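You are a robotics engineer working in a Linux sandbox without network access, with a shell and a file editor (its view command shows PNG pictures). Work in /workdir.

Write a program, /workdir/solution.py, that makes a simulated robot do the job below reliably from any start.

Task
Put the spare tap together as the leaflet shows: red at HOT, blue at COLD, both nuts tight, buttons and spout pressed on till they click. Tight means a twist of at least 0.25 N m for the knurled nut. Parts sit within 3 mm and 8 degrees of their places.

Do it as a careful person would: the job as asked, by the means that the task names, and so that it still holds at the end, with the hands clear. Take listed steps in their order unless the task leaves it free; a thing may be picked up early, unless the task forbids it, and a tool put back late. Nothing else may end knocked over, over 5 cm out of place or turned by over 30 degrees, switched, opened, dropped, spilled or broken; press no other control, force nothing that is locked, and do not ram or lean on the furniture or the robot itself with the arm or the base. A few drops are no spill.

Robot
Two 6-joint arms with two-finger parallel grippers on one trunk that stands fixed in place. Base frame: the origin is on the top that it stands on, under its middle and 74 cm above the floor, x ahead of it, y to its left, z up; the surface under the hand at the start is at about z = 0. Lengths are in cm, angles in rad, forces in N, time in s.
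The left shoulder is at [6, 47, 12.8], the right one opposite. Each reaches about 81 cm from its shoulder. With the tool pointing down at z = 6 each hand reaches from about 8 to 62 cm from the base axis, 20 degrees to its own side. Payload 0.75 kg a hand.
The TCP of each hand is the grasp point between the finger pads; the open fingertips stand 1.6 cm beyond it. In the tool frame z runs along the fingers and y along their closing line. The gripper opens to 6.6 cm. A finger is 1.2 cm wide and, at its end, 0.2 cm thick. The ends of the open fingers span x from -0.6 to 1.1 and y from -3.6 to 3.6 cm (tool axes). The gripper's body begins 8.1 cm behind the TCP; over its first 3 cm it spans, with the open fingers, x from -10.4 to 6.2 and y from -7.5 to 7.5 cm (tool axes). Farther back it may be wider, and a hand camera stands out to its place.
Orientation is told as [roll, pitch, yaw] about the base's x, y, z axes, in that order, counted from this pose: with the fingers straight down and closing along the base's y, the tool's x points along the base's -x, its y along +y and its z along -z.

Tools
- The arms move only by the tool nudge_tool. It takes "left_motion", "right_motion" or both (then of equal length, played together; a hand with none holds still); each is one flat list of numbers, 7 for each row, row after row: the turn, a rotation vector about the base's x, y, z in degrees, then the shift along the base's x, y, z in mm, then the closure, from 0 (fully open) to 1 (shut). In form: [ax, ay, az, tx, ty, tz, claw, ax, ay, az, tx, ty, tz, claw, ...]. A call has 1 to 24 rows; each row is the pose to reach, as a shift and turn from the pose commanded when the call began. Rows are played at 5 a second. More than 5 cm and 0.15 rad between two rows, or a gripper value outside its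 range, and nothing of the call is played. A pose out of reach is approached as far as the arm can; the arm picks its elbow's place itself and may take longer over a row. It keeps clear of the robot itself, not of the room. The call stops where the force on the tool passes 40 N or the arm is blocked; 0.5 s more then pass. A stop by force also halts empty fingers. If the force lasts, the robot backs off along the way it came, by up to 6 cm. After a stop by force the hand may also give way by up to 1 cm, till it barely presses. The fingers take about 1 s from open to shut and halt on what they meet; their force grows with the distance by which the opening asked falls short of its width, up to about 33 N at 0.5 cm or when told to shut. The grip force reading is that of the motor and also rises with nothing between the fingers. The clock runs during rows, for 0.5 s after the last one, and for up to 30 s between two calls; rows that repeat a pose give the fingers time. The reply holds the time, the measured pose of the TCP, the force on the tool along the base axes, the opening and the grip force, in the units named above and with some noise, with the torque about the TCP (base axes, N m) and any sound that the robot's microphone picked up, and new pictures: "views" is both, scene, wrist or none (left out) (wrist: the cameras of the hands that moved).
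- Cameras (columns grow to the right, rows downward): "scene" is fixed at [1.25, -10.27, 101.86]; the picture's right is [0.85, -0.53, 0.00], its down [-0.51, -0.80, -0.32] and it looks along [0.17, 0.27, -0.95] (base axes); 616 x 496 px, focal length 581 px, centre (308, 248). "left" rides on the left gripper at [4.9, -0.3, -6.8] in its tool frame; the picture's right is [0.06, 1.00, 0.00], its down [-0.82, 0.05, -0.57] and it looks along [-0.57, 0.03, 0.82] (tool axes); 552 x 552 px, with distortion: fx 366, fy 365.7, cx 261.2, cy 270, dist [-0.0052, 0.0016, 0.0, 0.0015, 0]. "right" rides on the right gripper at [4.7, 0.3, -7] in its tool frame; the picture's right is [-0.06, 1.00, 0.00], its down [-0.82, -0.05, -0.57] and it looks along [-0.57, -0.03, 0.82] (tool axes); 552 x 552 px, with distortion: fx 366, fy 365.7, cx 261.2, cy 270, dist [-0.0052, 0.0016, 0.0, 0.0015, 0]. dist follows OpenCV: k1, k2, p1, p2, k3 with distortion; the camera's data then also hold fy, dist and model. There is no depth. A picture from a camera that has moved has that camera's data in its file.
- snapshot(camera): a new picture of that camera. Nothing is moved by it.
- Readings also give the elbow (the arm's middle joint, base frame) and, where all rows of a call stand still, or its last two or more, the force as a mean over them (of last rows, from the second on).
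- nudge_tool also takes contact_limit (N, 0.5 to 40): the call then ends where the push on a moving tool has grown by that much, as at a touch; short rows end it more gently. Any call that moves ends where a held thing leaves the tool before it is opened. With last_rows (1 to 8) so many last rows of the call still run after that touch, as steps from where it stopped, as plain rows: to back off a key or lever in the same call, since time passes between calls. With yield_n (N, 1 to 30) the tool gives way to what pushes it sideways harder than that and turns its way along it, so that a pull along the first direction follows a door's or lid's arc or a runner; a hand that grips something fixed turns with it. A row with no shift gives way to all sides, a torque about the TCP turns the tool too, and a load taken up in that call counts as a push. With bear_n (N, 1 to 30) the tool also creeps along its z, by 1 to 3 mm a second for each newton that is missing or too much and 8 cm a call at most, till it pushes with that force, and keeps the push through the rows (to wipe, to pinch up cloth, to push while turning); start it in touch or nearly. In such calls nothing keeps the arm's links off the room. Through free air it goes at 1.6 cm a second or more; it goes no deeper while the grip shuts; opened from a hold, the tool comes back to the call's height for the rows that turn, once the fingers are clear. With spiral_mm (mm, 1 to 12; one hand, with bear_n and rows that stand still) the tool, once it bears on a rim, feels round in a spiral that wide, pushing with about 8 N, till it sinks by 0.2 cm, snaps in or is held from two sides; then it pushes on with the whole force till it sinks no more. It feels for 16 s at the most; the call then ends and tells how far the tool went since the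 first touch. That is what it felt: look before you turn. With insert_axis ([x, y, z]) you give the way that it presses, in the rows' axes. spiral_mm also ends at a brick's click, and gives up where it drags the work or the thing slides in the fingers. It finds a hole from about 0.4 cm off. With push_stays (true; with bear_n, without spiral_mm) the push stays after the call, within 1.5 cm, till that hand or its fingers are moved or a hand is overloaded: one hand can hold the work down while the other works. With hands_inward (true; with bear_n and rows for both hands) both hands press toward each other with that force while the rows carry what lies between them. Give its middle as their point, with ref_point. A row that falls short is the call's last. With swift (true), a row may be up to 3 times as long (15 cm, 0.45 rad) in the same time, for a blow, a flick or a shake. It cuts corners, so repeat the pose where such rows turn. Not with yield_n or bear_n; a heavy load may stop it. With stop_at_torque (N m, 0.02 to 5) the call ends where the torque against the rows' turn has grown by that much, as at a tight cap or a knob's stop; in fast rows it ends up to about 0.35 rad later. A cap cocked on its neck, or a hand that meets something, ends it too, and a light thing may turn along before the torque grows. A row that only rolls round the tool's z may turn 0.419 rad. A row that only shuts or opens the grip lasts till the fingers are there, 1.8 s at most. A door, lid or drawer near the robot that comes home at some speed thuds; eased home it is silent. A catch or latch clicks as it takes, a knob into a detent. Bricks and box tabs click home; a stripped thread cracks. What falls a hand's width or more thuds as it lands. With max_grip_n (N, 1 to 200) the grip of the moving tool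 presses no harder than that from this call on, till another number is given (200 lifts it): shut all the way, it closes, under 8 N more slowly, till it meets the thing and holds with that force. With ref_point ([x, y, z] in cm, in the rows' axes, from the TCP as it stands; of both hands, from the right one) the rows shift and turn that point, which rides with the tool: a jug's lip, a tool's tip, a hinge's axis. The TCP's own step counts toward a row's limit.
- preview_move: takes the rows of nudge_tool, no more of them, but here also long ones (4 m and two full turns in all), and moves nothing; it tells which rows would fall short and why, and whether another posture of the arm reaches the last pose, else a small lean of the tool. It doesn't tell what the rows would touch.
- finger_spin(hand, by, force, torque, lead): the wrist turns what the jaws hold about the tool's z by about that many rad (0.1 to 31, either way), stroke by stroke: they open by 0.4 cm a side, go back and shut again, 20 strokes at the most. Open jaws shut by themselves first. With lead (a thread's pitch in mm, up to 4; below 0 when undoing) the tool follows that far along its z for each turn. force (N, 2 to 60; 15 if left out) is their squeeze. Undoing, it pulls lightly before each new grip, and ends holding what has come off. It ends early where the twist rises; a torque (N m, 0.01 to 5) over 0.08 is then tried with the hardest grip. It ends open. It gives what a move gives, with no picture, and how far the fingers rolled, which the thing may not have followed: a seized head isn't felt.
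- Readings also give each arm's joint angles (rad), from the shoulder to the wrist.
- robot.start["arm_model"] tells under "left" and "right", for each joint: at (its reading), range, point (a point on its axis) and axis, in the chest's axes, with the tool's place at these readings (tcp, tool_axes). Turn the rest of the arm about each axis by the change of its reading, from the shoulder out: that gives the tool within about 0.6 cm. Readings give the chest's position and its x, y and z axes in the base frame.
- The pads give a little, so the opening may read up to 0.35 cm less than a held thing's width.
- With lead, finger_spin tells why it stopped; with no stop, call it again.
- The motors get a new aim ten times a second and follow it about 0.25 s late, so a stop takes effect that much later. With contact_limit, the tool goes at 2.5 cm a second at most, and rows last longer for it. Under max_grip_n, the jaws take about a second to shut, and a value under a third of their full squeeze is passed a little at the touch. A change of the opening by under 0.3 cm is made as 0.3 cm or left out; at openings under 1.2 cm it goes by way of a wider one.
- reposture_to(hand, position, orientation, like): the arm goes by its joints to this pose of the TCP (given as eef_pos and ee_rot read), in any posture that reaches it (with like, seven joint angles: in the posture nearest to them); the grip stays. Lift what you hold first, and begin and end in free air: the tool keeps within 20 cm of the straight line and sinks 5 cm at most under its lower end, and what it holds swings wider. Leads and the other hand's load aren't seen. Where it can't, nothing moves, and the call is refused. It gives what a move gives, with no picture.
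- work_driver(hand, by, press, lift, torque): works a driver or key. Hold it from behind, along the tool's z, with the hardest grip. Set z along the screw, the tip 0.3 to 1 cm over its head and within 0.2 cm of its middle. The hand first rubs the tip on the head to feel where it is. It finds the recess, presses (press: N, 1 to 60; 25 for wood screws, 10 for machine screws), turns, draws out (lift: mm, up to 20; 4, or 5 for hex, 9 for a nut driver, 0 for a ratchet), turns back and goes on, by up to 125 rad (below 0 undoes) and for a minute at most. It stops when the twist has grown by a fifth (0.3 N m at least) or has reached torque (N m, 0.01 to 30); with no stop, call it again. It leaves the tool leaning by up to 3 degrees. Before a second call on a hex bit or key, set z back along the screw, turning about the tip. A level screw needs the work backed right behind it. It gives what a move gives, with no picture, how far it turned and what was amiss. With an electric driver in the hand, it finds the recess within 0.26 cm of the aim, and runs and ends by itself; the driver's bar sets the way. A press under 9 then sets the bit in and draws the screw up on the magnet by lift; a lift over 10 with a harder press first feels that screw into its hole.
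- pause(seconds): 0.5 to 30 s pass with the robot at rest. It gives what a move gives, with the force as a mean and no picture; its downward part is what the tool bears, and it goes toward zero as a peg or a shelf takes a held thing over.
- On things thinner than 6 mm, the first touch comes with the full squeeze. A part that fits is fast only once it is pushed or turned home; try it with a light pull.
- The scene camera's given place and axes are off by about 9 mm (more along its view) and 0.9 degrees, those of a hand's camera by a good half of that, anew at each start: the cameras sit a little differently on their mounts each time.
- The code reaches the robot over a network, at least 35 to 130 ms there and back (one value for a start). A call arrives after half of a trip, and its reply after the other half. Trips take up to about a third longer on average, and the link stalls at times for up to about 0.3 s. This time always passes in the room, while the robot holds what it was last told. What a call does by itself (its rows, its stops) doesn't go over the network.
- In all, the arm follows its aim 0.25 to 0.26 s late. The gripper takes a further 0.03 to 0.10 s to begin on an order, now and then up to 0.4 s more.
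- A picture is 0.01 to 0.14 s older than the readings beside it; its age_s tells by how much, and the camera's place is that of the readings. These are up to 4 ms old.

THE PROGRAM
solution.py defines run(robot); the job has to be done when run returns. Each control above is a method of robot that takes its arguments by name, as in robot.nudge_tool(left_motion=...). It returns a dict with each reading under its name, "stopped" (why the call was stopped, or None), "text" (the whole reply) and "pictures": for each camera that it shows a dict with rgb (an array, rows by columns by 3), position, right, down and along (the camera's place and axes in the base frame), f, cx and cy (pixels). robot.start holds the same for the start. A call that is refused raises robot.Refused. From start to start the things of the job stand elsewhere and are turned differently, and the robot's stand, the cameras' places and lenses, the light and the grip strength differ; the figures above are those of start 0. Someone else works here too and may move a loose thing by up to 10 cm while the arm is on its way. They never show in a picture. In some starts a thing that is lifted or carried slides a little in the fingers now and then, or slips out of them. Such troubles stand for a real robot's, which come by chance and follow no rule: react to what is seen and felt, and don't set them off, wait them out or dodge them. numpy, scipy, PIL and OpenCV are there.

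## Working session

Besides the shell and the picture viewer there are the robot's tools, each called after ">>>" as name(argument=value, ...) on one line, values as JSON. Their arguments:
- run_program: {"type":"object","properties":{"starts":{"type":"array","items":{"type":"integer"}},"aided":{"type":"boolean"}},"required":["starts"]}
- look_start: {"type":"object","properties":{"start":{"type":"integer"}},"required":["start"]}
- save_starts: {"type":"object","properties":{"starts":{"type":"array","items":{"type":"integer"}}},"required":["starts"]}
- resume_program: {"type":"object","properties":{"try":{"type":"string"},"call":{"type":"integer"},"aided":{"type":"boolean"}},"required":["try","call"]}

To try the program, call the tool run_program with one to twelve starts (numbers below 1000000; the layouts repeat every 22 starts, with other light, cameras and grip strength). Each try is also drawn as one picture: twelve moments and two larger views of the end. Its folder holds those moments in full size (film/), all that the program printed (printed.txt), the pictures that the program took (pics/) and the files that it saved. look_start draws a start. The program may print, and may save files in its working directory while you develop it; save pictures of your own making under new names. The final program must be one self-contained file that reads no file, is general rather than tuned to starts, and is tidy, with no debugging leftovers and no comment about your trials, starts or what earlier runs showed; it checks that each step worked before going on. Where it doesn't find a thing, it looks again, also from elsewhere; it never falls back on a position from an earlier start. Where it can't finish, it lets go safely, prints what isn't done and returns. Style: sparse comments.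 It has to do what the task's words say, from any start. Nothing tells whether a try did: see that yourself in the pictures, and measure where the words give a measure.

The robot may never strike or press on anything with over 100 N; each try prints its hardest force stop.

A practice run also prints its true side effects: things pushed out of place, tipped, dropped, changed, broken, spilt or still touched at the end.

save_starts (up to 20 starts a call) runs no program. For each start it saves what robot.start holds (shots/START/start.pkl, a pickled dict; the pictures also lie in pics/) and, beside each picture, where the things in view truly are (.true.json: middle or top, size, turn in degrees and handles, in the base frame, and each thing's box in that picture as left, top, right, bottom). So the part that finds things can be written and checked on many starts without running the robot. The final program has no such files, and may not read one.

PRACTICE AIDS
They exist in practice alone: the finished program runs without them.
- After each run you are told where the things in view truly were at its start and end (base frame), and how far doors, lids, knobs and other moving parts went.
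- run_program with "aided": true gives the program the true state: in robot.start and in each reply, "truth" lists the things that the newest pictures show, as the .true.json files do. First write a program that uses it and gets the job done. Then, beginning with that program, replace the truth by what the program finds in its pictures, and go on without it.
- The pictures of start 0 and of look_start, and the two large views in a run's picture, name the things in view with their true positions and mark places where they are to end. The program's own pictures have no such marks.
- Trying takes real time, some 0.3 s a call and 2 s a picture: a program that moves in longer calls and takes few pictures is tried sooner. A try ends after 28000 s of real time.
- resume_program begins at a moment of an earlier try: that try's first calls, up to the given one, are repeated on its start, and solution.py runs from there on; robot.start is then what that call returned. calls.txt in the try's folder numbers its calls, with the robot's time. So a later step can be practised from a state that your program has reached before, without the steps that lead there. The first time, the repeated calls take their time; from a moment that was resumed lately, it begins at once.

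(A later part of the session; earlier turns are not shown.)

```bash
cd /workdir; cat dev/src/i_job.py
```

```text
# ---------------------------------------------------------------- handling

class Handler(Mover):
    """Takes parts up and puts them down."""

    def __init__(self, robot):
        super().__init__(robot)
        self.shunned = []

    def loose(self, *kinds):
        return [t for t in self.world.things if t.kind in kinds and t.parent is None]

    @staticmethod
    def slip(held, scale=1.0):
        """How a part may sit differently between the fingers than it is thought to."""
        A, root = adjoint(inv(held) @ pose(PINCH)), np.sqrt(scale)
        return A @ spread([0.08 * scale, 0.03 * root, 0.08 * scale], [0.7 * root, 2.0 * scale, 0.7 * root]) @ A.T

    def mistrust(self, kind):
        """From now on, parts of this kind are not taken to stand upright till they have been examined."""
        if kind not in self.world.fallen:
            self.world.fallen.append(kind)
            for thing in self.loose(kind):
                thing.fresh = True

    def locate(self, kind):
        """The loose parts of a kind, after searching for them and for anything that has been dropped."""
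        world = self.world
        for _ in range(3):
            for fallen in world.fallen:
                self.find_fallen(fallen)
            if kind not in world.fallen and not self.search(lambda: self.loose(kind)):
                self.mistrust(kind)
            parts = [t for t in self.loose(kind) if not (t.fresh and kind in world.fallen)]
            if parts:
                return parts
        raise Trouble("the " + kind.name + " was not found")

    def still_there(self, thing, arm, O):
        """Look at a part that is about to be taken. Returns it, as it may have been found anew."""
        view = self.look(arm)
        for found in self.loose(thing.kind):
            unchecked = found is thing and found.kind is SPOUT and found.visible < 0.6 and found.bare < 0.2
            if (found.seen_in is view or unchecked) and norm(found.middle() - apply(O, thing.model.centre)) < 0.7:
                poses = thing.kind.variants(found.pose())
                moved = [np.abs(apply(V, thing.model.corners) - apply(O, thing.model.corners)).max() for V in poses]
                if min(moved) < 0.9:
                    if np.argmin(moved):
                        found.attach(None, poses[np.argmin(moved)], found.play())
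                    return found
        if thing in self.world.things and thing.seen_in is not view:
            self.shunned.append((arm, O @ arm.grip.T))
            self.world.lose(thing)
        raise Trouble("the " + thing.kind.name + " is not where it was")

    def pick(self, thing, arm, grip):
        O, arm.grip = thing.pose(), grip
        arm.claw = 1 - max(grip.opening, 4.5) / FULL_GAP
        above = [arm.eased(backed(O @ grip.T, d)) for d in (9, 7.5, 6, 4.5)]
        self.travel(arm, next((T for T in above if arm.slack(T) > 0), above[-1]))
        thing = self.still_there(thing, arm, O)
        arm.claw = 1 - grip.opening / FULL_GAP
        near = apply(inv(grip.T), thing.model.corners)
        top = near[norm(near[:, :2], axis=1) < 4, 2].min()
        arm.glide(arm.eased(backed(thing.pose() @ grip.T, np.clip(2.2 - top, 2.0, 4.5))))
        thing = self.still_there(thing, arm, O)
        T = thing.pose() @ grip.T
        if Planner(self, thing).strain(arm, T, grip) == np.inf:
            raise Trouble("there is no room to take the " + thing.kind.name)
        arm.settle(arm.eased(backed(T, np.clip(2.0 - top, 1.8, 4.3))), side=0.1, height=0.4, degrees=1.2, tries=5)
        arm.glide(backed(T, 0.35), 1.0)
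        miss = arm.settle(T, side=0.06, height=0.08, degrees=1.0, tries=6)
        note("pick", thing.kind.name, arm.hand, untwist(inv(T) @ arm.pose()) * [10, 10, 10, 57, 57, 57], arm.force)  #D
        if miss > 0.3:
            self.shunned.append((arm, T))
            raise Trouble("the fingers did not get round the " + thing.kind.name)
        seen = inv(arm.pose()) @ thing.pose()
        arm.set_gap(0, rows=7)
        note("gap", arm.gap, arm.reply[arm.hand + "_finger_force"])  #D
        if abs(arm.gap - grip.width + 0.1) > 0.4:
            self.shunned.append((arm, T))
            raise Trouble("the " + thing.kind.name + " was not gripped")
        held = inv(grip.T)
        held[[0, 2], 3] = seen[[0, 2], 3]
        thing.attach(arm, arm.pose() @ held, self.slip(held))
        arm.held, arm.held_well = thing, True
        self.lift(arm)
        if thing.kind is SPOUT:
            arm.held_well = self.look_holding(arm) and norm(apply(thing.local @ grip.T, PINCH) - PINCH) < 0.45

    def lift(self, arm):
        """Raise a part off the table, first drawing it out from under whatever hangs over it."""
        T, obstacles = arm.pose(), self.world.obstacles()
        cloud = apply(T, self.cloud(arm))
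        wanted = min(clearance(cloud, obstacles), 0.5) - 0.15
        steps = [far * rot(EZ * rad(yaw))[:, 0] for far in (0, 1, 2, 3, 4.5) for yaw in range(0, 360 if far else 1, 30)]
        for step in steps:
            way = [*np.linspace(0, step, 4), *np.linspace(step, step + 4.5 * EZ, 7)]
            if arm.slack(shifted(T, step)) > -0.02 and all(clearance(cloud + d, obstacles) > wanted for d in way):
                if step.any():
                    note("drawn out", step)  #D
                    arm.glide(shifted(T, 1.15 * step + 0.2 * EZ), 0.7)
                break
        if arm.toil(arm.q) > arm.STRENGTH:
            return arm.follow([arm.curled(0.15, 0)])
        arm.glide(arm.eased(shifted(arm.pose(), 2.5 * EZ)), 1.0)
        up = arm.eased(shifted(arm.pose(), 2 * EZ))
        arm.glide(up if arm.slack(up) > 0 else backed(arm.pose(), 2))

    def check_hold(self, arm):
        thing = arm.held
        if thing and arm.gap < 0.25:
            arm.held = None
            self.world.unseen = norm((self.world.cells - thing.middle())[:, :2], axis=1) < 20
            self.world.lose(thing)
            self.mistrust(thing.kind)
            raise Trouble("the " + thing.kind.name + " slipped out")

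    def refind_held(self, arm, view, before):
        """Try the places to which a part may have swung about the fingertips or slid down between them."""
        thing, others, down = arm.held, self.world.bodies(arm, [arm.held]), -arm.pose()[2, :3]

        def tried(local, scale, reaches):
            found = fit(view, thing.model, inv(arm.mount) @ local, self.slip(local, scale), others, reaches, detail=16)
            move = arm.mount @ found.T @ inv(before)
            slide = apply(move, PINCH) - PINCH
            unlikely = (angle(move, np.eye(4)) / 170) ** 2 + min(0.5 * norm(slide - max(slide @ down, 0) * down), 0.25)
            return found.quality * found.amount * (1 - unlikely), found

        plain, unmoved = max((tried(local, 0.7, (5, 3)) for local in (before, thing.local)), key=lambda f: f[0])
        slides = [drop * down + aside * EX for aside in (0, -0.6, 0.6) for drop in (0, 0.7, 1.4)] + [-0.6 * down]
        starts = [pose(PINCH + slide) @ turn(EY, swing) @ pose(-PINCH) @ before @ turn(EZ, yaw)
                  for swing in range(-90, 91, 15) for slide in (slides if abs(swing) < 35 else slides[:3])
                  for yaw in ((0, 90) if thing.kind in CARTRIDGES else (0,))]
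        merit, found = max((tried(local, 5, (24, 12, 6, 4)) for local in starts), key=lambda f: f[0])
        note("refind", "best %.0f q %.2f plain %.0f q %.2f" % (merit, found.quality, plain, unmoved.quality))  #D
        found, doubt = (found, 2.0) if merit > 1.12 * plain + 5 else (unmoved, 0.5)
        thing.seen_in = None
        if found.quality > (0.4 if found is unmoved else 0.55) and found.amount > 8:
            thing.attach(arm, arm.camera() @ found.T, self.slip(arm.mount @ found.T, doubt))
            self.world.absorb(thing, arm, found)
            thing.seen_in, thing.quality = view, found.quality

    def look_holding(self, arm):
        """Update where the held part sits between the fingers. False if it cannot be made out."""
        self.check_hold(arm)
        thing, before = arm.held, arm.held.local
        self.world.kalman.loosen(thing.slot, self.slip(before, 0.45))
        view = self.look(arm, False)
        self.check_hold(arm)
        if thing.seen_in is not view or thing.quality < 0.77:
            self.refind_held(arm, view, before)
        note("held", thing.seen_in is view, untwist(pose(-PINCH) @ thing.local @ arm.grip.T @ pose(PINCH)) * [10, 10, 10, 57, 57, 57], arm.gap, "q %.2f" % thing.quality)  #D
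        return thing.seen_in is view

    def tool_for(self, arm, O):
        return O @ inv(arm.held.local)

    def check_room(self, arm, O, rise=1.5):
        planner = Planner(self, arm.held)
        if planner.strain(arm, self.tool_for(arm, O), planner.as_held(arm), rise, 0.1) == np.inf:
            raise Trouble("the " + arm.held.kind.name + " has moved in the fingers")

    def release(self, arm, parent, O, cov):
        thing, arm.held = arm.held, None
        arm.relax()
        thing.attach(parent, O, cov)
        arm.set_gap(arm.grip.opening)

    def withdraw(self, arm, by=4.5):
        arm.glide(arm.eased(backed(arm.pose(), 1.5)), 1.0)
        for T in (arm.eased(backed(arm.pose(), d)) for d in (by, by - 1.5, by - 3)):
            if arm.slack(T) > 0:
                return arm.glide(T)

    def set_down(self, arm, O):
        thing = arm.held
        above = [arm.eased(shifted(self.tool_for(arm, O), h * EZ)) for h in (4, 3, 2, 1.5)]
        self.travel(arm, next((T for T in above if arm.slack(T) > 0), above[-1]))
        seen = self.look_holding(arm)
        self.check_room(arm, O)
        if seen:
            arm.glide(shifted(self.tool_for(arm, O), 0.6 * EZ))
            arm.settle(shifted(self.tool_for(arm, O), 0.4 * EZ), side=0.3, degrees=1.0, tries=3)
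        O = shifted(O, (thing.pose() - O)[:3, 3] * [1, 1, 0])
        arm.lower(self.tool_for(arm, O), 3, 0.3, 0.25)
        self.check_hold(arm)
        self.release(arm, None, O, spread([0.2, 0.2, 0.02], [0.3, 0.3, 3], O) + thing.play() * (thing.kind is SPOUT))
        if thing.askew or thing.kind is not SPOUT and tilt(O) > 5:
            thing.fresh = thing.askew = True
            self.mistrust(thing.kind)
        self.withdraw(arm)
        self.look(arm)

    def recover(self):
        """Get the hands into free air after something went wrong."""
        for arm in self.arms:
            with suppress(Trouble):
                self.check_hold(arm)
            if arm not in self.parked:
                with suppress(Trouble):
                    if arm.held is None and arm.claw > 0.9 and arm.gap > 0.3:
                        arm.set_gap(arm.gap + 1.0)
                    T, cloud, obstacles = arm.pose(), self.cloud(arm), self.world.obstacles()
                    ways = [shifted(T, d * EZ) if arm.held else backed(T, d) for d in np.arange(0, 12, 1.5)]
                    ways = ways[:1] + [W for W in map(arm.eased, ways[1:]) if arm.slack(W) > min(arm.slack(T), 0) - 0.02]
                    best = np.argmax([round(3 * min(self.room(arm, arm.solve(W), cloud, obstacles), 2.3)) for W in ways])
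                    if best and arm.toil(arm.q) < arm.STRENGTH:
                        arm.glide(ways[best], 1.0)

    def persist(self, attempts, action, *arguments):
        """Try something till it works. Raises the last trouble if it never does."""
        for left in reversed(range(attempts)):
            try:
                return action(*arguments)
            except (Trouble, ValueError, IndexError, cv2.error) as trouble:  # an odd picture can upset the numerics
                note("TROUBLE", trouble, "" if isinstance(trouble, Trouble) else "EXC " + __import__("traceback").format_exc())  #D
                self.recover()
                if not left:
                    raise Trouble(trouble)
                print(f"Trying again because {trouble}.")

    def stand_clear(self, arm):
        if arm.held:
            self.set_down(arm, Planner(self, arm.held).carry(arm, None)[0])
        self.park(arm)


# --------------------------------------------------------------------- job

NUT_HOME, TIGHT = 5.0, 0.25
NUDGES = (0, 0, 0.1, -0.1, 0.18, -0.18)  # along the line of sight, where the camera judges worst


class Job(Handler):
    def __init__(self, robot):
        super().__init__(robot)
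        self.placed, self.clicks_before = {}, 0

    def clicks(self):
        return sum(arm.clicks for arm in self.arms)

    def clicked(self):
        """Whether the part that was last put on has been heard to snap home."""
        return self.clicks() > self.clicks_before

    def home_of(self, kind, side):
        across = 90 if kind in CARTRIDGES else 0
        return self.deck.pose() @ standing(0, side * SEAT_SPACING, across, LEVEL[kind])

    def looming(self, goal):
        """Loose parts that stand higher than the deck close to a place on it."""
        def distance_to(thing):
            points = apply(thing.pose(), thing.model.skin) - goal[:3, 3] * [1, 1, 0]
            return norm(points[points[:, 2] > DECK_TOP + 2.5, :2], axis=1).min(initial=np.inf)
        return [t for t in self.loose(*LEVEL) if distance_to(t) < 7]

    def next_move(self, thing, goal):
        """The part to move next, this one or one that is in its way, and the plan for it."""
        beside = [t for t in self.loose(*LEVEL) if norm(t.middle() - thing.middle()) < t.model.radius + thing.model.radius + 3]
        beside.sort(key=lambda t: norm(t.middle() - thing.middle()))
        options = [(t, False) for t in self.looming(goal) if t is not thing] + [(thing, False), (thing, True)]
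        for part, cramped in options + [(t, False) for t in beside[1:]]:
            aside = part is not thing
            plan = Planner(self, part, self.shunned).plan(self.home_of(part.kind, 0) if aside else goal, aside, cramped)
            if plan:
                return part, plan
        thing.fresh |= thing.askew
        self.look_at(thing.middle(), yaw=self.random.uniform(-180, 180))
        raise Trouble("no grip was found for the " + thing.kind.name)

    def bring(self, kind, side):
        """Get a part into a hand that can put it in its place. Returns the arm and the part's pose at home."""
        for _ in range(9):
            goal = self.home_of(kind, side)
            arm = next((a for a in self.arms if a.held), None)
            if arm:
                end, last = Planner(self, arm.held).carry(arm, goal if arm.held.kind is kind and arm.held_well else None)
            else:
                thing = min(self.locate(kind), key=lambda t: norm(t.middle() - goal[:3, 3]))
                thing, (arm, grip, end, last) = self.next_move(thing, goal)
                self.pick(thing, arm, grip)
                if not arm.held_well:
                    continue
            if last:
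                return arm, inv(self.deck.pose()) @ end
            self.set_down(arm, end)
        raise Trouble("the " + kind.name + " could not be brought into reach")

    def insert(self, arm, home, side):
        thing = arm.held
        kind, rise = thing.kind, ENTRY[thing.kind] - LEVEL[thing.kind]

        def tool(height, nudge=0.0):
            T = self.tool_for(arm, self.deck.pose() @ home @ pose(height * EZ))
            return shifted(T, nudge * unit((T @ arm.mount)[:3, 2] * [1, 1, 0]))

        def miss():
            return inv(self.deck.pose() @ home) @ thing.pose()

        def watch():
            arm.held_well = self.look_holding(arm)
            if not arm.held_well:
                raise Trouble("the " + kind.name + " cannot be made out between the fingers")
            self.check_room(arm, self.deck.pose() @ home, rise)

        aside = unit(tool(0)[:3, 0] * [1, 1, 0])
        options = [shifted(tool(rise + h), aside * d) for h, d in ((3, 4), (2, 3), (3, 0), (2, 0))]
        cloud, obstacles = self.cloud(arm), self.world.obstacles()
        self.travel(arm, next((T for T in options if arm.slack(T) > 0 and self.room(arm, arm.solve(T), cloud, obstacles) > 1.5),
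                              tool(rise + 1.2)))
        watch()
        arm.glide(tool(rise + 1.2))
        above, self.clicks_before = rise, self.clicks()
        for nudge in NUDGES:
            arm.glide(tool(above + 0.5, nudge), 1.0)
            watch()
            arm.settle(tool(above + 0.3, nudge), thing.local[:3, 3], side=0.035, height=0.15, degrees=0.6, tries=9)
            note("entry", kind.name, untwist(miss()) * [10, 10, 10, 57, 57, 57])  #D
            arm.lower(tool(0, nudge), 7 if kind is NUT else 10, 2.0)
            note("lowered", kind.name, untwist(miss()) * [10, 10, 10, 57, 57, 57], arm.force)  #D
            seen = self.look_holding(arm)
            beside, height = norm(miss()[:2, 3]), miss()[2, 3]
            if kind in SEATED and self.clicked():
                height = 0.0
                break
            centred = seen and beside < 0.4 and tilt(miss()) < 7
            if centred and -0.45 < height < SEATED.get(kind, 0.35 if kind in CARTRIDGES else 0.27):
                break
            above = np.clip(height + 0.2, 0.5, rise) if centred else rise
            arm.glide(shifted(arm.pose(), max(above + 0.3 - height, 0.3) * EZ), 1.0)
        else:
            arm.held_well = False
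            raise Trouble("the " + kind.name + " does not go on")
        self.placed[kind, side] = thing
        self.release(arm, self.deck, self.deck.pose() @ home @ pose(height * EZ * (kind in SEATED)), spread(0.05, 1.0))
        self.withdraw(arm, 7)
        self.look(arm)
        note("placed", kind.name, thing.seen_in is self.last_view, untwist(inv(home) @ thing.local) * [10, 10, 10, 57, 57, 57])  #D

    def stance(self, thing, point, tip, leans, gap, cost):
        """The best arm and tool pose that bring a tip of the tool to a point from above."""
        planner, grip, options = Planner(self, thing), Grip((0, 0, 0), gap, 0, 0, 0, 0), []
        for arm, lean in itertools.product(self.arms, leans):
            axis = unit(np.cross(point - arm.chain.shoulder, EZ))
            for yaw in range(0, 360, 10):
                T = pose(point) @ turn(axis, lean) @ turn(EZ, yaw) @ pose(R=DOWN) @ pose(-np.array(tip))
                options.append((cost(arm, T) + 0.6 * lean + (arm in self.parked), arm, T))
        least, best = np.inf, None
        for price, arm, T in sorted(options, key=lambda o: o[0]):
            if price < least and price + planner.strain(arm, T, grip) < least:
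                least, best = price + planner.strain(arm, T, grip), (arm, T)
        if best is None:
            raise Trouble("the " + thing.kind.name + " is out of reach")
        return best

    def wring(self, arm):
        """Turn on in small steps till the twist is well over what makes a nut tight. Returns the twist borne."""
        twists = [0.0]
        while len(twists) < (20 if max(twists) > 0.14 else 6) and arm.aim[5] < arm.chain.high[5] - 0.04:
            arm.play([arm.aim + 0.025 * SPIN] * 2)
            twists.append(arm.twist)
            if min(twists[-2:]) > 1.6 * TIGHT:
                break
        note("twists", twists, arm.gap)  #D
        return max(map(min, zip(twists, twists[1:])), default=0.0)

    def stroke(self, arm):
        """Turn the gripped nut as far as the wrist goes. Returns the most twist that it bore, if it met a stop."""
        arm.relax(sinking=True)
        for _ in range(15):
            if arm.q[5] > arm.chain.high[5] - 0.3:
                break
            stopped = arm.spin(min(arm.chain.high[5] - 0.15 - arm.q[5], 2.8), 0.17)
            note("turned", "%.2f" % arm.q[5], arm.twist, (inv(self.deck.pose()) @ arm.pose())[:3, 3], arm.force, arm.gap)  #D
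            borne = self.wring(arm) if stopped else 0.0
            if borne > 0.17:
                return borne
        return 0.0

    def tighten(self, nut, side):
        point, tip = apply(self.deck.pose(), (0, side * SEAT_SPACING, 5.95)), np.array([0.05, 0, PINCH[2]])
        arm, T = self.stance(nut, point, tip, (0, 1.5, 3, 4.5, 6, 8), 5.4,
                             lambda a, T: 3 * abs(a.solve(T)[5] + 2.75) + 30 * max(0.5 - a.bend(a.solve(T)), 0))
        T = inv(self.deck.pose()) @ T
        arm.claw = 1 - 5.4 / FULL_GAP
        self.travel(arm, backed(self.deck.pose() @ T, 5.5))
        self.look(arm, False)
        arm.glide(backed(self.deck.pose() @ T, 0.4))
        firm = 0
        for count in range(9):
            goal = shifted(self.deck.pose() @ T, -0.1 * min(count, 3) * EZ)
            arm.settle(goal, tip, side=0.06, height=0.1, degrees=1.5, tries=9)
            arm.set_gap(0, rows=7)
            note("nut grip", arm.gap, (inv(self.deck.pose()) @ arm.pose())[:3, 3])  #D
            if abs(arm.gap - 3.9) > 0.3:
                raise Trouble("the nut was not gripped")
            twist = self.stroke(arm)
            if twist:
                arm.play([arm.aim - 0.02 * SPIN])
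            arm.set_gap(5.4)
            firm += (twist > 1.15 * TIGHT) + (twist > 1.4 * TIGHT)
            if firm > 1:
                break
            arm.follow([arm.solve(shifted(goal, 0.5 * EZ))])
        else:
            raise Trouble("the nut does not get tight")
        nut.attach(self.deck, self.deck.pose() @ standing(0, side * SEAT_SPACING, 0, NUT_HOME), spread(0.03, 0.3))
        self.withdraw(arm, 7)

    def press(self, thing):
        """Push a part home with the closed fingertips."""
        top, tip = thing.model.pieces[thing.kind is SPOUT][5][:, 2].max(), np.array([0.35, 0, 1.6])
        arm, T = self.stance(thing, apply(thing.pose(), top * EZ), tip, (0, 6, 12, 20, 30, 40), 0, lambda a, T: 0)
        T = inv(self.deck.pose()) @ T
        arm.claw = 0.4
        self.travel(arm, shifted(self.deck.pose() @ T, 2.5 * EZ))
        self.look(arm, False)
        arm.set_gap(0, rows=6)
        arm.glide(shifted(self.deck.pose() @ T, 0.7 * EZ))
        arm.settle(shifted(self.deck.pose() @ T, 0.5 * EZ), tip, side=0.1, height=0.2, degrees=2, tries=3)
        arm.lower(self.deck.pose() @ T, 30, 5.0, 0.3)
        note("pressed", thing.kind.name, "left %.2f" % (arm.pose() - self.deck.pose() @ T)[2, 3], arm.force, self.clicked())  #D
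        arm.relax()
        arm.glide(shifted(arm.pose(), 2.5 * EZ), 1.0)
        if not self.clicked():
            raise Trouble("the " + thing.kind.name + " did not click")

    def fit_part(self, kind, side):
        if (kind, side) not in self.placed:
            self.insert(*self.bring(kind, side), side)
        thing = self.placed[kind, side]
        if kind is NUT:
            self.tighten(thing, side)
        elif kind in SEATED and not self.clicked():
            self.press(thing)
        thing.fixed = True

    def survey(self):
        self.find_deck()
        self.search(lambda: all(len(self.world.find(kind)) >= kind.count for kind in ON_TABLE))
        for thing in self.world.things:
            thing.fresh = False


HOT, COLD, MIDDLE = 1, -1, 0
STEPS = [(RED_CARTRIDGE, HOT), (BLUE_CARTRIDGE, COLD), (NUT, HOT), (NUT, COLD), (COVER, HOT), (COVER, COLD),
         (HANDLE, HOT), (HANDLE, COLD), (RED_BUTTON, HOT), (BLUE_BUTTON, COLD), (FLANGE, MIDDLE), (SPOUT, MIDDLE)]


def run(robot):
    robot = Recorder(robot)  #D
    job, todo = Job(robot), list(STEPS)
    resumed, first = restore(robot)  #D
    if resumed: job, todo = resumed, todo[first:]; job.survey = lambda: job.__dict__.pop("survey"); job.__dict__.setdefault("hot_on_left", 1)  #D
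    try:
        job.persist(3, job.survey)
        while todo:
            checkpoint(job, 12 - len(todo))  #D
            if 12 - len(todo) >= int(open("/workdir/dev/N").read()): break  #D
            kind, end = todo[0]
            job.persist(8, job.fit_part, kind, end if job.hot_on_left >= 0 else -end)
            todo.pop(0)
    except Trouble as trouble:
        note("GAVE UP", trouble)  #D
        where = {HOT: " at HOT", COLD: " at COLD", MIDDLE: ""}
        print(f"Stopped because {trouble}. Not done:", ", ".join(kind.name + where[end] for kind, end in todo))
    for arm in sorted(job.arms, key=lambda a: a in job.parked):
        try:
            job.persist(3, job.stand_clear, arm)
        except Trouble as trouble:
            print(f"The {arm.hand} hand is not clear: {trouble}.")
    note("cpu", _time.process_time())  #D
```

```bash
cd /workdir; cat dev/src/f_world.py
```

```text
# ------------------------------------------------------------------- world

ON_TOP = ([0.4, 0.4, 0.02], [0.3, 0.3, 8])
TABLE_TOP = Model().box((-4, -58, 0), (70, 60, 0.1), TABLE).done()
ROBOT = Model()
ROBOT.loft([circle(5.5, 0, 12), circle(5.5, 12, 12), circle(4.5, 70, 12)], DARK)
for _y in (-47, 47):
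    ROBOT.loft([circle(10.8, 0, 12), circle(10.8, 1.6, 12)], DARK, (6, _y, 0))
    ROBOT.loft([circle(7.5, 0, 12), circle(7.5, 17, 12)], DARK, (6, _y, 0))
ROBOT.done()
DECK_TRIM = Model().box((-4.6, -14.5, 0), (-4.5, 14.5, DECK_TOP), WHITE)  # its labels and its brass
DECK_TRIM.pieces += [piece for piece in DECK.model.pieces if piece[2] == BRASS]
SIDES = [turn(EX, 90), turn(EX, -90)]
TIPPED = turn(EY, -35.4)  # the spout does not stand upright; it tips on to its mouth


class Thing:
    """A thing that has been seen. Its pose counts from its parent: the table (None), the deck or an arm."""

    def __init__(self, kalman, kind, T, cov):
        self.kalman, self.kind, self.model = kalman, kind, kind.model
        self.local, self.parent, self.fixed = T, None, False
        self.fresh, self.askew = True, False  # found since the survey and not examined; not upright on the table
        self.nearest, self.seen_in = np.inf, None
        self.credit = self.quality = self.visible = self.bare = 0.0
        kalman.add(self, cov)

    def pose(self):
        return self.local if self.parent is None else self.parent.pose() @ self.local

    def jacobian(self):
        J = self.kalman.rows(self, np.eye(6))
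        return J if self.parent is None else J + adjoint(inv(self.local)) @ self.parent.jacobian()

    def amend(self, step):
        self.local = self.local @ twist(step)

    def attach(self, parent, T, cov):
        self.parent, self.local = parent, T if parent is None else inv(parent.pose()) @ T
        self.kalman.loosen(self.slot, cov, 0.0)

    def middle(self):
        return apply(self.pose(), self.model.centre)

    def play(self):
        """How it may have moved unseen."""
        if self.kind is DECK or self.fixed:
            return spread(0.001, 0.01)
        if self.parent is None and self.kind is not SPOUT and not self.askew:
            return spread(*ON_TOP, self.pose())
        return spread(0.25, 4)


def rests(kind):
    """The ways in which a kind of thing may be found on the table."""
    if kind is SPOUT:
        upright = kind.resting(np.eye(4))
        return [kind.resting(R) for R in (*SIDES, turn(EY, -16), TIPPED)] + [shifted(upright, 1.4 * EZ)]
    return [kind.resting(np.eye(4))]


def credit(found, visible, away):
    """How far a fit can be trusted to tell what a thing is."""
    return found.quality * min(visible / 0.9, 1) * min(25 / away, 1) ** 0.5


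def blobs(mask):
    """The connected patches of a mask, the largest first."""
    count, labels, stats, _ = cv2.connectedComponentsWithStats(cv2.morphologyEx(mask, cv2.MORPH_CLOSE, np.ones((5, 5))))
    return (labels == k for k in sorted(range(1, count), key=lambda k: -stats[k, 4]) if stats[k, 4] >= 45)


class Patch:
    """A patch of a picture that may show a fallen part."""

    def __init__(self, view, C, others, free, blob):
        self.view, self.C, self.others, self.free, self.blob = view, C, others, free, blob
        self.centre = np.argwhere(blob).mean(0)[::-1]
        ray = view.rays(self.centre)
        away = min(cast(others, ray[None])[0][0], C[2, 3] / max(-C[2, :3] @ ray, 0.1)) - 1
        self.spot, self.scale = apply(C, ray * away), view.f / away

    def could_be(self, kind):
        return self.view.looks[kind.colour][self.blob].sum() / self.scale ** 2 > (1.8 if kind.colour == BRASS else 0.3)

    @cached_property
    def evidence(self):
        near = cv2.dilate(self.blob.astype(np.uint8), np.ones((9, 9)), iterations=3) > 0
        return Evidence(self.view, self.free & near, max(int(self.scale / 5 + 0.5), 1))

    def match(self, kind, T, slide):
        """How many square cm of it a part at T accounts for, sliding so far, and the pixel at which its middle then lies."""
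        T = inv(self.C) @ T
        gain, offset = self.evidence.match(kind.model, T, kind.colour, slide * self.scale)
        return gain / self.scale ** 2, self.view.project(apply(T, kind.model.centre)) + offset


def crossing(patches, pixels):
    """Where the rays through these pixels of the patches' pictures meet."""
    A, b = 0.003 * np.eye(3), 0.003 * patches[-1].spot
    for patch, pixel in zip(patches, pixels):
        ray = patch.C[:3, :3] @ patch.view.rays(pixel)
        across = np.eye(3) - np.outer(ray, ray)
        A, b = A + across, b + across @ patch.C[:3, 3]
    return np.linalg.solve(A, b)


def likely_poses(kind, patches):
    """For each of several tilts, the pose whose silhouettes best cover these patches."""
    middle, model = crossing(patches, [patch.centre for patch in patches]), kind.model
    for lean in (0, 25, 50, 90, 130, 155, 180):
        yaw_step, roll_step = (30, 30) if lean % 180 else (360, 15)
        poses = [pose(middle) @ turn(EZ, yaw) @ turn(EY, lean) @ turn(EZ, roll) @ pose(-model.centre)
                 for yaw in range(0, 360, yaw_step) for roll in range(0, kind.symmetry or 1, roll_step)]
        T, matches = max(((T, [patch.match(kind, T, 0.4 * model.radius) for patch in patches]) for T in poses),
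                         key=lambda option: sum(gain for gain, _ in option[1]))
        yield shifted(T, crossing(patches, [pixel for _, pixel in matches]) - middle)


def fit_patches(kind, T, patches):
    """Refine a pose from several pictures at once. Returns its merit, the quality of the fits and the pose."""
    for loose, reaches in ((1.0, (16, 10)), (0.6, (10, 5)), (0.25, (5, 3))):
        cov = adjoint(pose(kind.model.centre)) @ spread(0.4 * loose, 10 * loose) @ adjoint(pose(kind.model.centre)).T
        fits = [fit(p.view, kind.model, inv(p.C) @ T, cov, p.others, reaches, detail=30) for p in patches]
        infos = [np.linalg.solve(np.eye(6) + found.info @ spread(0.1, 1), found.info) for found in fits]
        pull = sum(info @ untwist(inv(T) @ p.C @ found.T) for info, p, found in zip(infos, patches, fits))
        T = T @ twist(np.linalg.solve(sum(infos) + np.linalg.inv(4 * cov), pull))
    gain = np.mean([patch.match(kind, T, 0.2)[0] for patch in patches])
    quality = np.mean([found.quality for found in fits])
    note("    pose", kind.name, apply(T, kind.model.centre), "tilt %.0f gain %.1f q %.2f" % (tilt(T), gain, quality), np.array([f.quality for f in fits]), level=2)  #D
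    return gain * quality, quality, T


def best_fit(kind, starts, patches):
    return max((fit_patches(kind, T, patches) for T in starts), key=lambda option: option[0])


class World:
    """What the hand cameras have seen so far."""

    def __init__(self, kalman):
        self.kalman, self.things, self.doubts = kalman, [], []
        self.fallen, self.patches = [], []
        self.cells = np.array([(x, y, 1.0) for x in np.arange(-1, 67, 3) for y in np.arange(-54, 57, 3)])
        self.cells = self.cells[ROBOT.clearance(self.cells) > 0]
        self.unseen = np.ones(len(self.cells), bool)

    def find(self, kind):
        return [t for t in self.things if t.kind is kind]

    def add(self, kind, T, cov):
        self.things.append(Thing(self.kalman, kind, T, cov))
        return self.things[-1]

    def remove(self, thing):
        note("remove", thing.kind.name, thing.middle())  #D
        self.things.remove(thing)
        self.kalman.remove(thing)

    def lose(self, thing):
        self.doubts.append(thing.middle())
        self.remove(thing)

    def bodies(self, arm, but=()):
        base = inv(arm.camera())
        return [(t.model, base @ t.pose()) for t in self.things if t not in but]

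    def expect(self, thing, arm):
        """Pose of a thing in a hand's camera, its derivative by the filter's state, and its covariance."""
        O = thing.pose()
        J = thing.jacobian() - adjoint(inv(O) @ arm.pose()) @ arm.jacobian()
        return inv(arm.camera()) @ O, J, J @ self.kalman.P @ J.T + spread(0.002, 0.01)

    def absorb(self, thing, arm, found):
        T, J, cov = self.expect(thing, arm)
        ray = inv(T)[:3, 3] - thing.model.centre
        size = min(thing.model.radius, 3 if thing.kind is LEAFLET else 15)
        floor = spread(0.01 + 0.0006 * norm(ray) + 0.1 * (thing.kind is LEAFLET), 1.3 / size)
        floor[:3, :3] += np.outer(ray, ray) * (0.002 + 0.015 / size) ** 2
        blur = np.linalg.inv(np.eye(6) + found.info @ floor)
        info, moved = blur @ found.info, untwist(inv(T) @ found.T)
        surprise = moved @ np.linalg.solve(np.eye(6) + info @ cov, info @ moved)
        if surprise > 30 and thing.kind is DECK:
            self.kalman.loosen(arm.slot[17:], arm.DRIFT * min(surprise / 10, 25))
        elif surprise > 30 and thing.fixed:
            return
        elif surprise > 30:
            self.kalman.loosen(thing.slot, thing.play())
        self.kalman.correct(J, info, info @ moved + blur @ found.pull)
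        note("  saw", thing.kind.name, "q %.2f n %.0f chi %.0f" % (found.quality, found.amount, surprise), "d %.0f" % norm(ray), moved * [10, 10, 10, 57, 57, 57], level=1 if surprise > 30 else 2)  #D

    def track(self, view, arm, thing):
        """Look for a known thing where it should be. False if the picture speaks against it."""
        T, _, cov = self.expect(thing, arm)
        away, others = norm(apply(T, thing.model.centre)), self.bodies(arm, [thing])
        visible, bare = view.agreement(thing.model, T, others)
        thing.visible, thing.bare, thing.quality = visible, bare, 0.0
        if visible < 0.12 or away > 55 + 2 * thing.model.radius:
            return True
        cov = 2 * cov + 0.25 * thing.play()
        doubt = view.f * np.sqrt(np.trace(cov[:3, :3]) + np.trace(cov[3:, 3:]) * thing.model.radius ** 2 / 4) / away
        found = fit(view, thing.model, T, cov, others, [r for r in (25, 12) if r < 4 * doubt] + [5, 3],
                    detail=16 * (thing.parent is not None or thing.askew))
        thing.quality = found.quality
        if found.quality > 0.45 and found.amount > 6 and (visible > 0.4 or thing.parent or not thing.kind.loose):
            self.absorb(thing, arm, found)
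            thing.seen_in, thing.credit = view, max(thing.credit, credit(found, visible, away))
            return True
        note("  no fit", thing.kind.name, "vis %.2f bare %.2f q %.2f n %.0f d %.0f" % (visible, bare, found.quality, found.amount, away), level=1 if visible > 0.5 else 2)  #D
        if thing.parent is None and thing.kind in ON_TABLE and visible > 0.5 and bare > 0.6 and doubt < 15:
            self.lose(thing)
        return visible < 0.5

    def slid(self, view, arm, evidence, kind, poses, slide):
        """The best of these poses after sliding each over the table to where the picture has it."""
        C = arm.camera()
        (gain, offset), T = max(((evidence.match(kind.model, inv(C) @ T, kind.colour, slide), T) for T in poses),
                                key=lambda m: m[0][0])
        at = apply(T, kind.model.centre * [1, 1, kind is not LEAFLET])
        ray = C[:3, :3] @ view.rays(view.project(apply(inv(C), at)) + offset)
        return gain, shifted(T, C[:3, 3] + ray * (at[2] - C[2, 3]) / min(ray[2], -0.1) - at)

    def refined(self, view, arm, evidence, kind, T, step):
        for step, slide in ((step / 2, 0.04), (step / 4, 0.02)):
            here = pose(apply(T, kind.model.centre))
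            poses = [here @ turn(EZ, a) @ inv(here) @ T for a in ((-step, 0, step) if kind.symmetry else (0,))]
            gain, T = self.slid(view, arm, evidence, kind, poses, slide * view.f)
        return gain, T

    def unexplained(self, view, arm, but=()):
        free = (view.blocked < 0.01) & (view.mask(TABLE_TOP, inv(arm.camera())) > 0)
        for model, T in self.bodies(arm, but):
            free &= view.mask(model, T, 2 + int(0.15 * view.f / max(norm(apply(T, model.centre)), 10))) == 0
        return free

    def discover_fixture(self, view, arm, kind, xs, ys):
        evidence = Evidence(view, self.unexplained(view, arm), 4)
        poses = [standing(x, y, yaw) for x in xs for y in ys for yaw in range(-30, 31, 10)]
        T = self.refined(view, arm, evidence, kind, self.slid(view, arm, evidence, kind, poses, 50)[1], 10)[1]
        thing = self.add(kind, T, spread([3, 3, 0.02], [0.03, 0.03, 5]))
        T, _, cov = self.expect(thing, arm)
        found = fit(view, kind.model, T, cov, self.bodies(arm, [thing]), (25, 18, 12, 5, 3))
        vague = np.sqrt(np.linalg.inv(found.info + np.linalg.inv(spread([3, 3, 0.02], [0.1, 0.1, 5]))).diagonal()[:2].max())
        note("fixture", kind.name, thing.local[:2, 3], heading(thing.local), "q %.2f n %.0f vague %.2f" % (found.quality, found.amount, vague))  #D
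        if found.quality > (0.6 if kind is DECK else 0.3) and found.amount > 25 and vague < 0.2:
            self.absorb(thing, arm, found)
        else:
            self.remove(thing)

    def identify(self, view, arm, free, blob, unsure):
        """The kind and pose that best account for a patch of the picture, and how far that can be trusted."""
        C, (rows, columns), others = arm.camera(), np.nonzero(blob), self.bodies(arm, unsure)
        ray = C[:3, :3] @ view.rays(np.array([columns.mean(), rows.mean()]))
        away = (C[2, 3] - 1.5) / max(-ray[2], 0.1)
        scale, spot = view.f / away, C[:3, 3] + ray * away
        area = {m: view.looks[m][blob].sum() / scale ** 2 for m in (BRASS, RED, BLUE, WOOD)}
        if away > 55 or sum(area.values()) < 0.8:
            return None
        evidence = Evidence(view, free & (cv2.dilate(blob.astype(np.uint8), np.ones((9, 9)), iterations=3) > 0),
                            max(int(scale / 5 + 0.5), 1))
        slide, options = 0.5 * max(np.ptp(rows), np.ptp(columns)) + scale, []
        for kind in ON_TABLE:
            least = {BRASS: 22 if kind is SPOUT else 4, WOOD: 15}.get(kind.colour, 0.25)
            if area[kind.colour] > least:
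                step = 15 if kind.symmetry != 180 or kind.colour == WOOD else 30
                for rest in rests(kind):
                    level = apply(rest, kind.model.centre)[2]
                    at = (spot + ray * (level - 1.5) / ray[2]) * [1, 1, 0]
                    poses = [pose(at) @ turn(EZ, yaw) @ rest for yaw in range(0, kind.symmetry or 1, step)]
                    options.append((*self.slid(view, arm, evidence, kind, poses, slide), kind, step))
        options.sort(key=lambda o: -o[0])
        guesses = [(kind, self.refined(view, arm, evidence, kind, T, step)[1], 1.0)
                   for gain, T, kind, step in options[:4] if gain > 0.55 * options[0][0]]
        guesses += [(t.kind, t.pose(), 1.1) for t in unsure if blob[view.mask(t.model, inv(C) @ t.pose()) > 0].any()]
        most, best = 0, None
        for kind, T, favour in guesses:
            cov = spread([0.5, 0.5, 0.6], 8) if kind is SPOUT else spread([0.5, 0.5, 0.15], [0.7, 0.7, 10], T)
            found = fit(view, kind.model, inv(C) @ T, cov, others, (12, 8, 5, 3) if scale > 14 else (8, 5, 3))
            merit = evidence.match(kind.model, found.T, kind.colour, 0)[0] * (0.3 + found.quality) * favour
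            visible, bare = view.agreement(kind.model, found.T, others)
            note("    try", kind.name, "merit %.1f q %.2f vis %.2f bare %.2f tilt %.0f" % (merit / scale ** 2, found.quality, visible, bare, tilt(T)), level=2)  #D
            if found.quality > 0.45 and visible > 0.6 and bare < 0.25 and merit > most:
                most, best = merit, (kind, T, found, credit(found, visible, away))
        if best is None and sum(area.values()) > 1.5 and TABLE_TOP.clearance(spot[None] * [1, 1, 0])[0] < 0.5:
            self.doubts.append(spot)
        return best

    def admit(self, view, arm, kind, T, found, trust):
        """Enter what a picture shows, in place of what was thought to be there unless that was seen better."""
        O = arm.camera() @ found.T
        middle, body = apply(O, kind.model.centre), apply(O, kind.model.probes)
        rivals = [t for t in self.things if t.parent is None and t.kind in ON_TABLE
                  and (t.model.clearance(apply(inv(t.pose()), body), 0.1) < 0).mean() > (0.02 if t.kind is kind else 0.2)]
        same = [t for t in rivals if t.kind is kind and t.seen_in is view and norm(t.middle() - middle) < 0.5
                and min(angle(V, O) for V in kind.variants(t.pose(), 10)) < 17]
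        if not same and any(t.credit > trust and (t.kind is not kind or t.seen_in is view) for t in rivals):
            return None
        for rival in rivals:
            if rival not in same[:1]:
                self.remove(rival)
        if not same:
            same = [self.add(kind, T, spread(1.0, 10) if kind is SPOUT else spread([1, 1, 0.02], [0.3, 0.3, 15], T))]
            self.absorb(same[0], arm, found)
            note("new", kind.name, same[0].middle(), "yaw %.0f tilt %.0f q %.2f trust %.2f" % (heading(same[0].pose()), tilt(same[0].pose()), found.quality, trust))  #D
        thing = same[0]
        thing.seen_in, thing.nearest, thing.credit = view, norm(apply(found.T, kind.model.centre)), max(thing.credit, trust)
        return thing

    def discover(self, view, arm, unsure):
        """Account for whatever else lies on the table in this picture."""
        free = self.unexplained(view, arm, unsure)
        stuff = sum(view.looks[m] for m in (BRASS, RED, BLUE, WOOD)) > 0.5
        todo = cv2.morphologyEx((stuff & free).astype(np.uint8), cv2.MORPH_OPEN, np.ones((3, 3)))
        for _ in range(14):
            blob = next(blobs(todo), None)
            if blob is None:
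                break
            best = self.identify(view, arm, free, blob, unsure)
            thing = best and self.admit(view, arm, *best)
            if thing is None:
                todo[blob] = 0
                continue
            unsure = [t for t in unsure if t is not thing and t in self.things]
            covered = view.mask(thing.model, best[2].T, 3) > 0
            todo[covered if todo[covered & blob].sum() > 20 else covered | blob] = 0
            free &= ~covered

    def strays(self, view, arm):
        """The patches that no well-known thing accounts for, also on top of the deck and the stands."""
        C, deck = arm.camera(), self.find(DECK)[0]
        fresh = [t for t in self.things if t.fresh and t.kind.loose and t.parent is None]
        free = self.unexplained(view, arm, [*fresh, deck, *self.find(SPOUT_STAND), *self.find(CARTRIDGE_STAND)])
        free &= view.mask(DECK_TRIM, inv(C) @ deck.pose(), 5) == 0
        stuff = free & (sum(view.looks[m] for m in (BRASS, RED, BLUE)) > 0.5)
        stuff = cv2.morphologyEx(stuff.astype(np.uint8), cv2.MORPH_OPEN, np.ones((3, 3)))
        return [Patch(view, C, self.bodies(arm, fresh), free, blob) for blob in itertools.islice(blobs(stuff), 8)]

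    def recognise(self, kind, patches):
        """Work out how a part of this kind lies from patches that show it from several sides, and enter it."""
        middle = crossing(patches, [patch.centre for patch in patches])
        rivals = [t for t in self.things if t.fresh and t.parent is None and t.kind.loose
                  and norm(t.middle() - middle) < kind.model.radius + 1]
        starts = [*likely_poses(kind, patches)] + [t.pose() for t in rivals if t.kind is kind]
        T, centre = best_fit(kind, starts, patches)[2], pose(kind.model.centre)
        starts = [T @ centre @ turn(EX, flip) @ turn(EZ, roll) @ inv(centre)
                  for flip in (0, 180) for roll in range(0, kind.symmetry or 1, 45)]
        merit, quality, T = best_fit(kind, starts, patches)
        note("examined", kind.name, apply(T, kind.model.centre), "yaw %.0f tilt %.0f merit %.1f q %.2f" % (heading(T), tilt(T), merit, quality), len(patches), [t.kind.name for t in rivals])  #D
        if quality < 0.5 or any(fit_patches(t.kind, t.pose(), patches)[0] > merit for t in rivals if t.kind is not kind):
            return
        for rival in rivals:
            self.remove(rival)
        rest = kind.settled(T)
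        thing = self.add(kind, T, spread(0.25, 4)) if rest is None else self.add(kind, rest, spread(*ON_TOP, rest))
        thing.askew = rest is None or tilt(rest) > 1 or kind is SPOUT
        thing.fresh, thing.nearest, thing.credit = False, 0.0, 1.0
        note("  ->", rest is not None, thing.askew, thing.middle(), "%.0f" % tilt(thing.pose()))  #D

    def in_sight(self, view, C):
        """Which cells of the table a camera there would show well."""
        P = apply(inv(C), self.cells)
        clear = (P[:, 2] > 5) & (norm(P, axis=1) < 50) & view.inside(view.project(P))
        for d in (EX, -EX, EY, -EY):
            uv = view.project(P + 2.5 * d)
            clear &= view.inside(uv) & (view.sample(view.blocked, uv) < 0.01)
        large = [(t.model, inv(C) @ t.pose()) for t in self.things if t.kind in (DECK, LEAFLET, SPOUT)]
        clear[clear] = cast(large, unit(P[clear]))[0] > norm(P[clear], axis=1)
        return clear

    def look(self, arm, discover=True):
        view, eye = arm.picture(), arm.camera()[:3, 3]
        note(arm.hand, "LOOK", arm.pose()[:3, 3], level=2)  #D
        unsure = []
        for thing in sorted(self.things, key=lambda t: (t.kind is not DECK, norm(t.middle() - eye))):
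            agrees = self.track(view, arm, thing)
            if thing in self.things and thing.parent is None and thing.kind in ON_TABLE and not thing.askew:
                closer = thing.visible > 0.85 and norm(thing.middle() - eye) < 0.75 * thing.nearest
                if not agrees or closer and thing.kind.loose:
                    unsure.append(thing)
        if discover:
            self.discover(view, arm, unsure)
            self.unseen &= ~self.in_sight(view, arm.camera())
        self.patches = self.strays(view, arm) if self.fallen else []
        show(self, view, arm)  #D
        return view

    def obstacles(self, but=()):
        things = [t for t in self.things if t not in but and not isinstance(t.parent, Arm)]
        return [(t.model, inv(t.pose()), t.middle()) for t in things] + [(ROBOT, np.eye(4), ROBOT.centre)]


def clearance(points, obstacles, limit=3.0):
    lo, hi, least = points.min(0), points.max(0), limit
    for model, into, middle in obstacles:
        if norm(np.clip(middle, lo, hi) - middle) < model.radius + least:
            least = min(least, model.clearance(apply(into, points), max(least, 0.1)).min())
    return least
```

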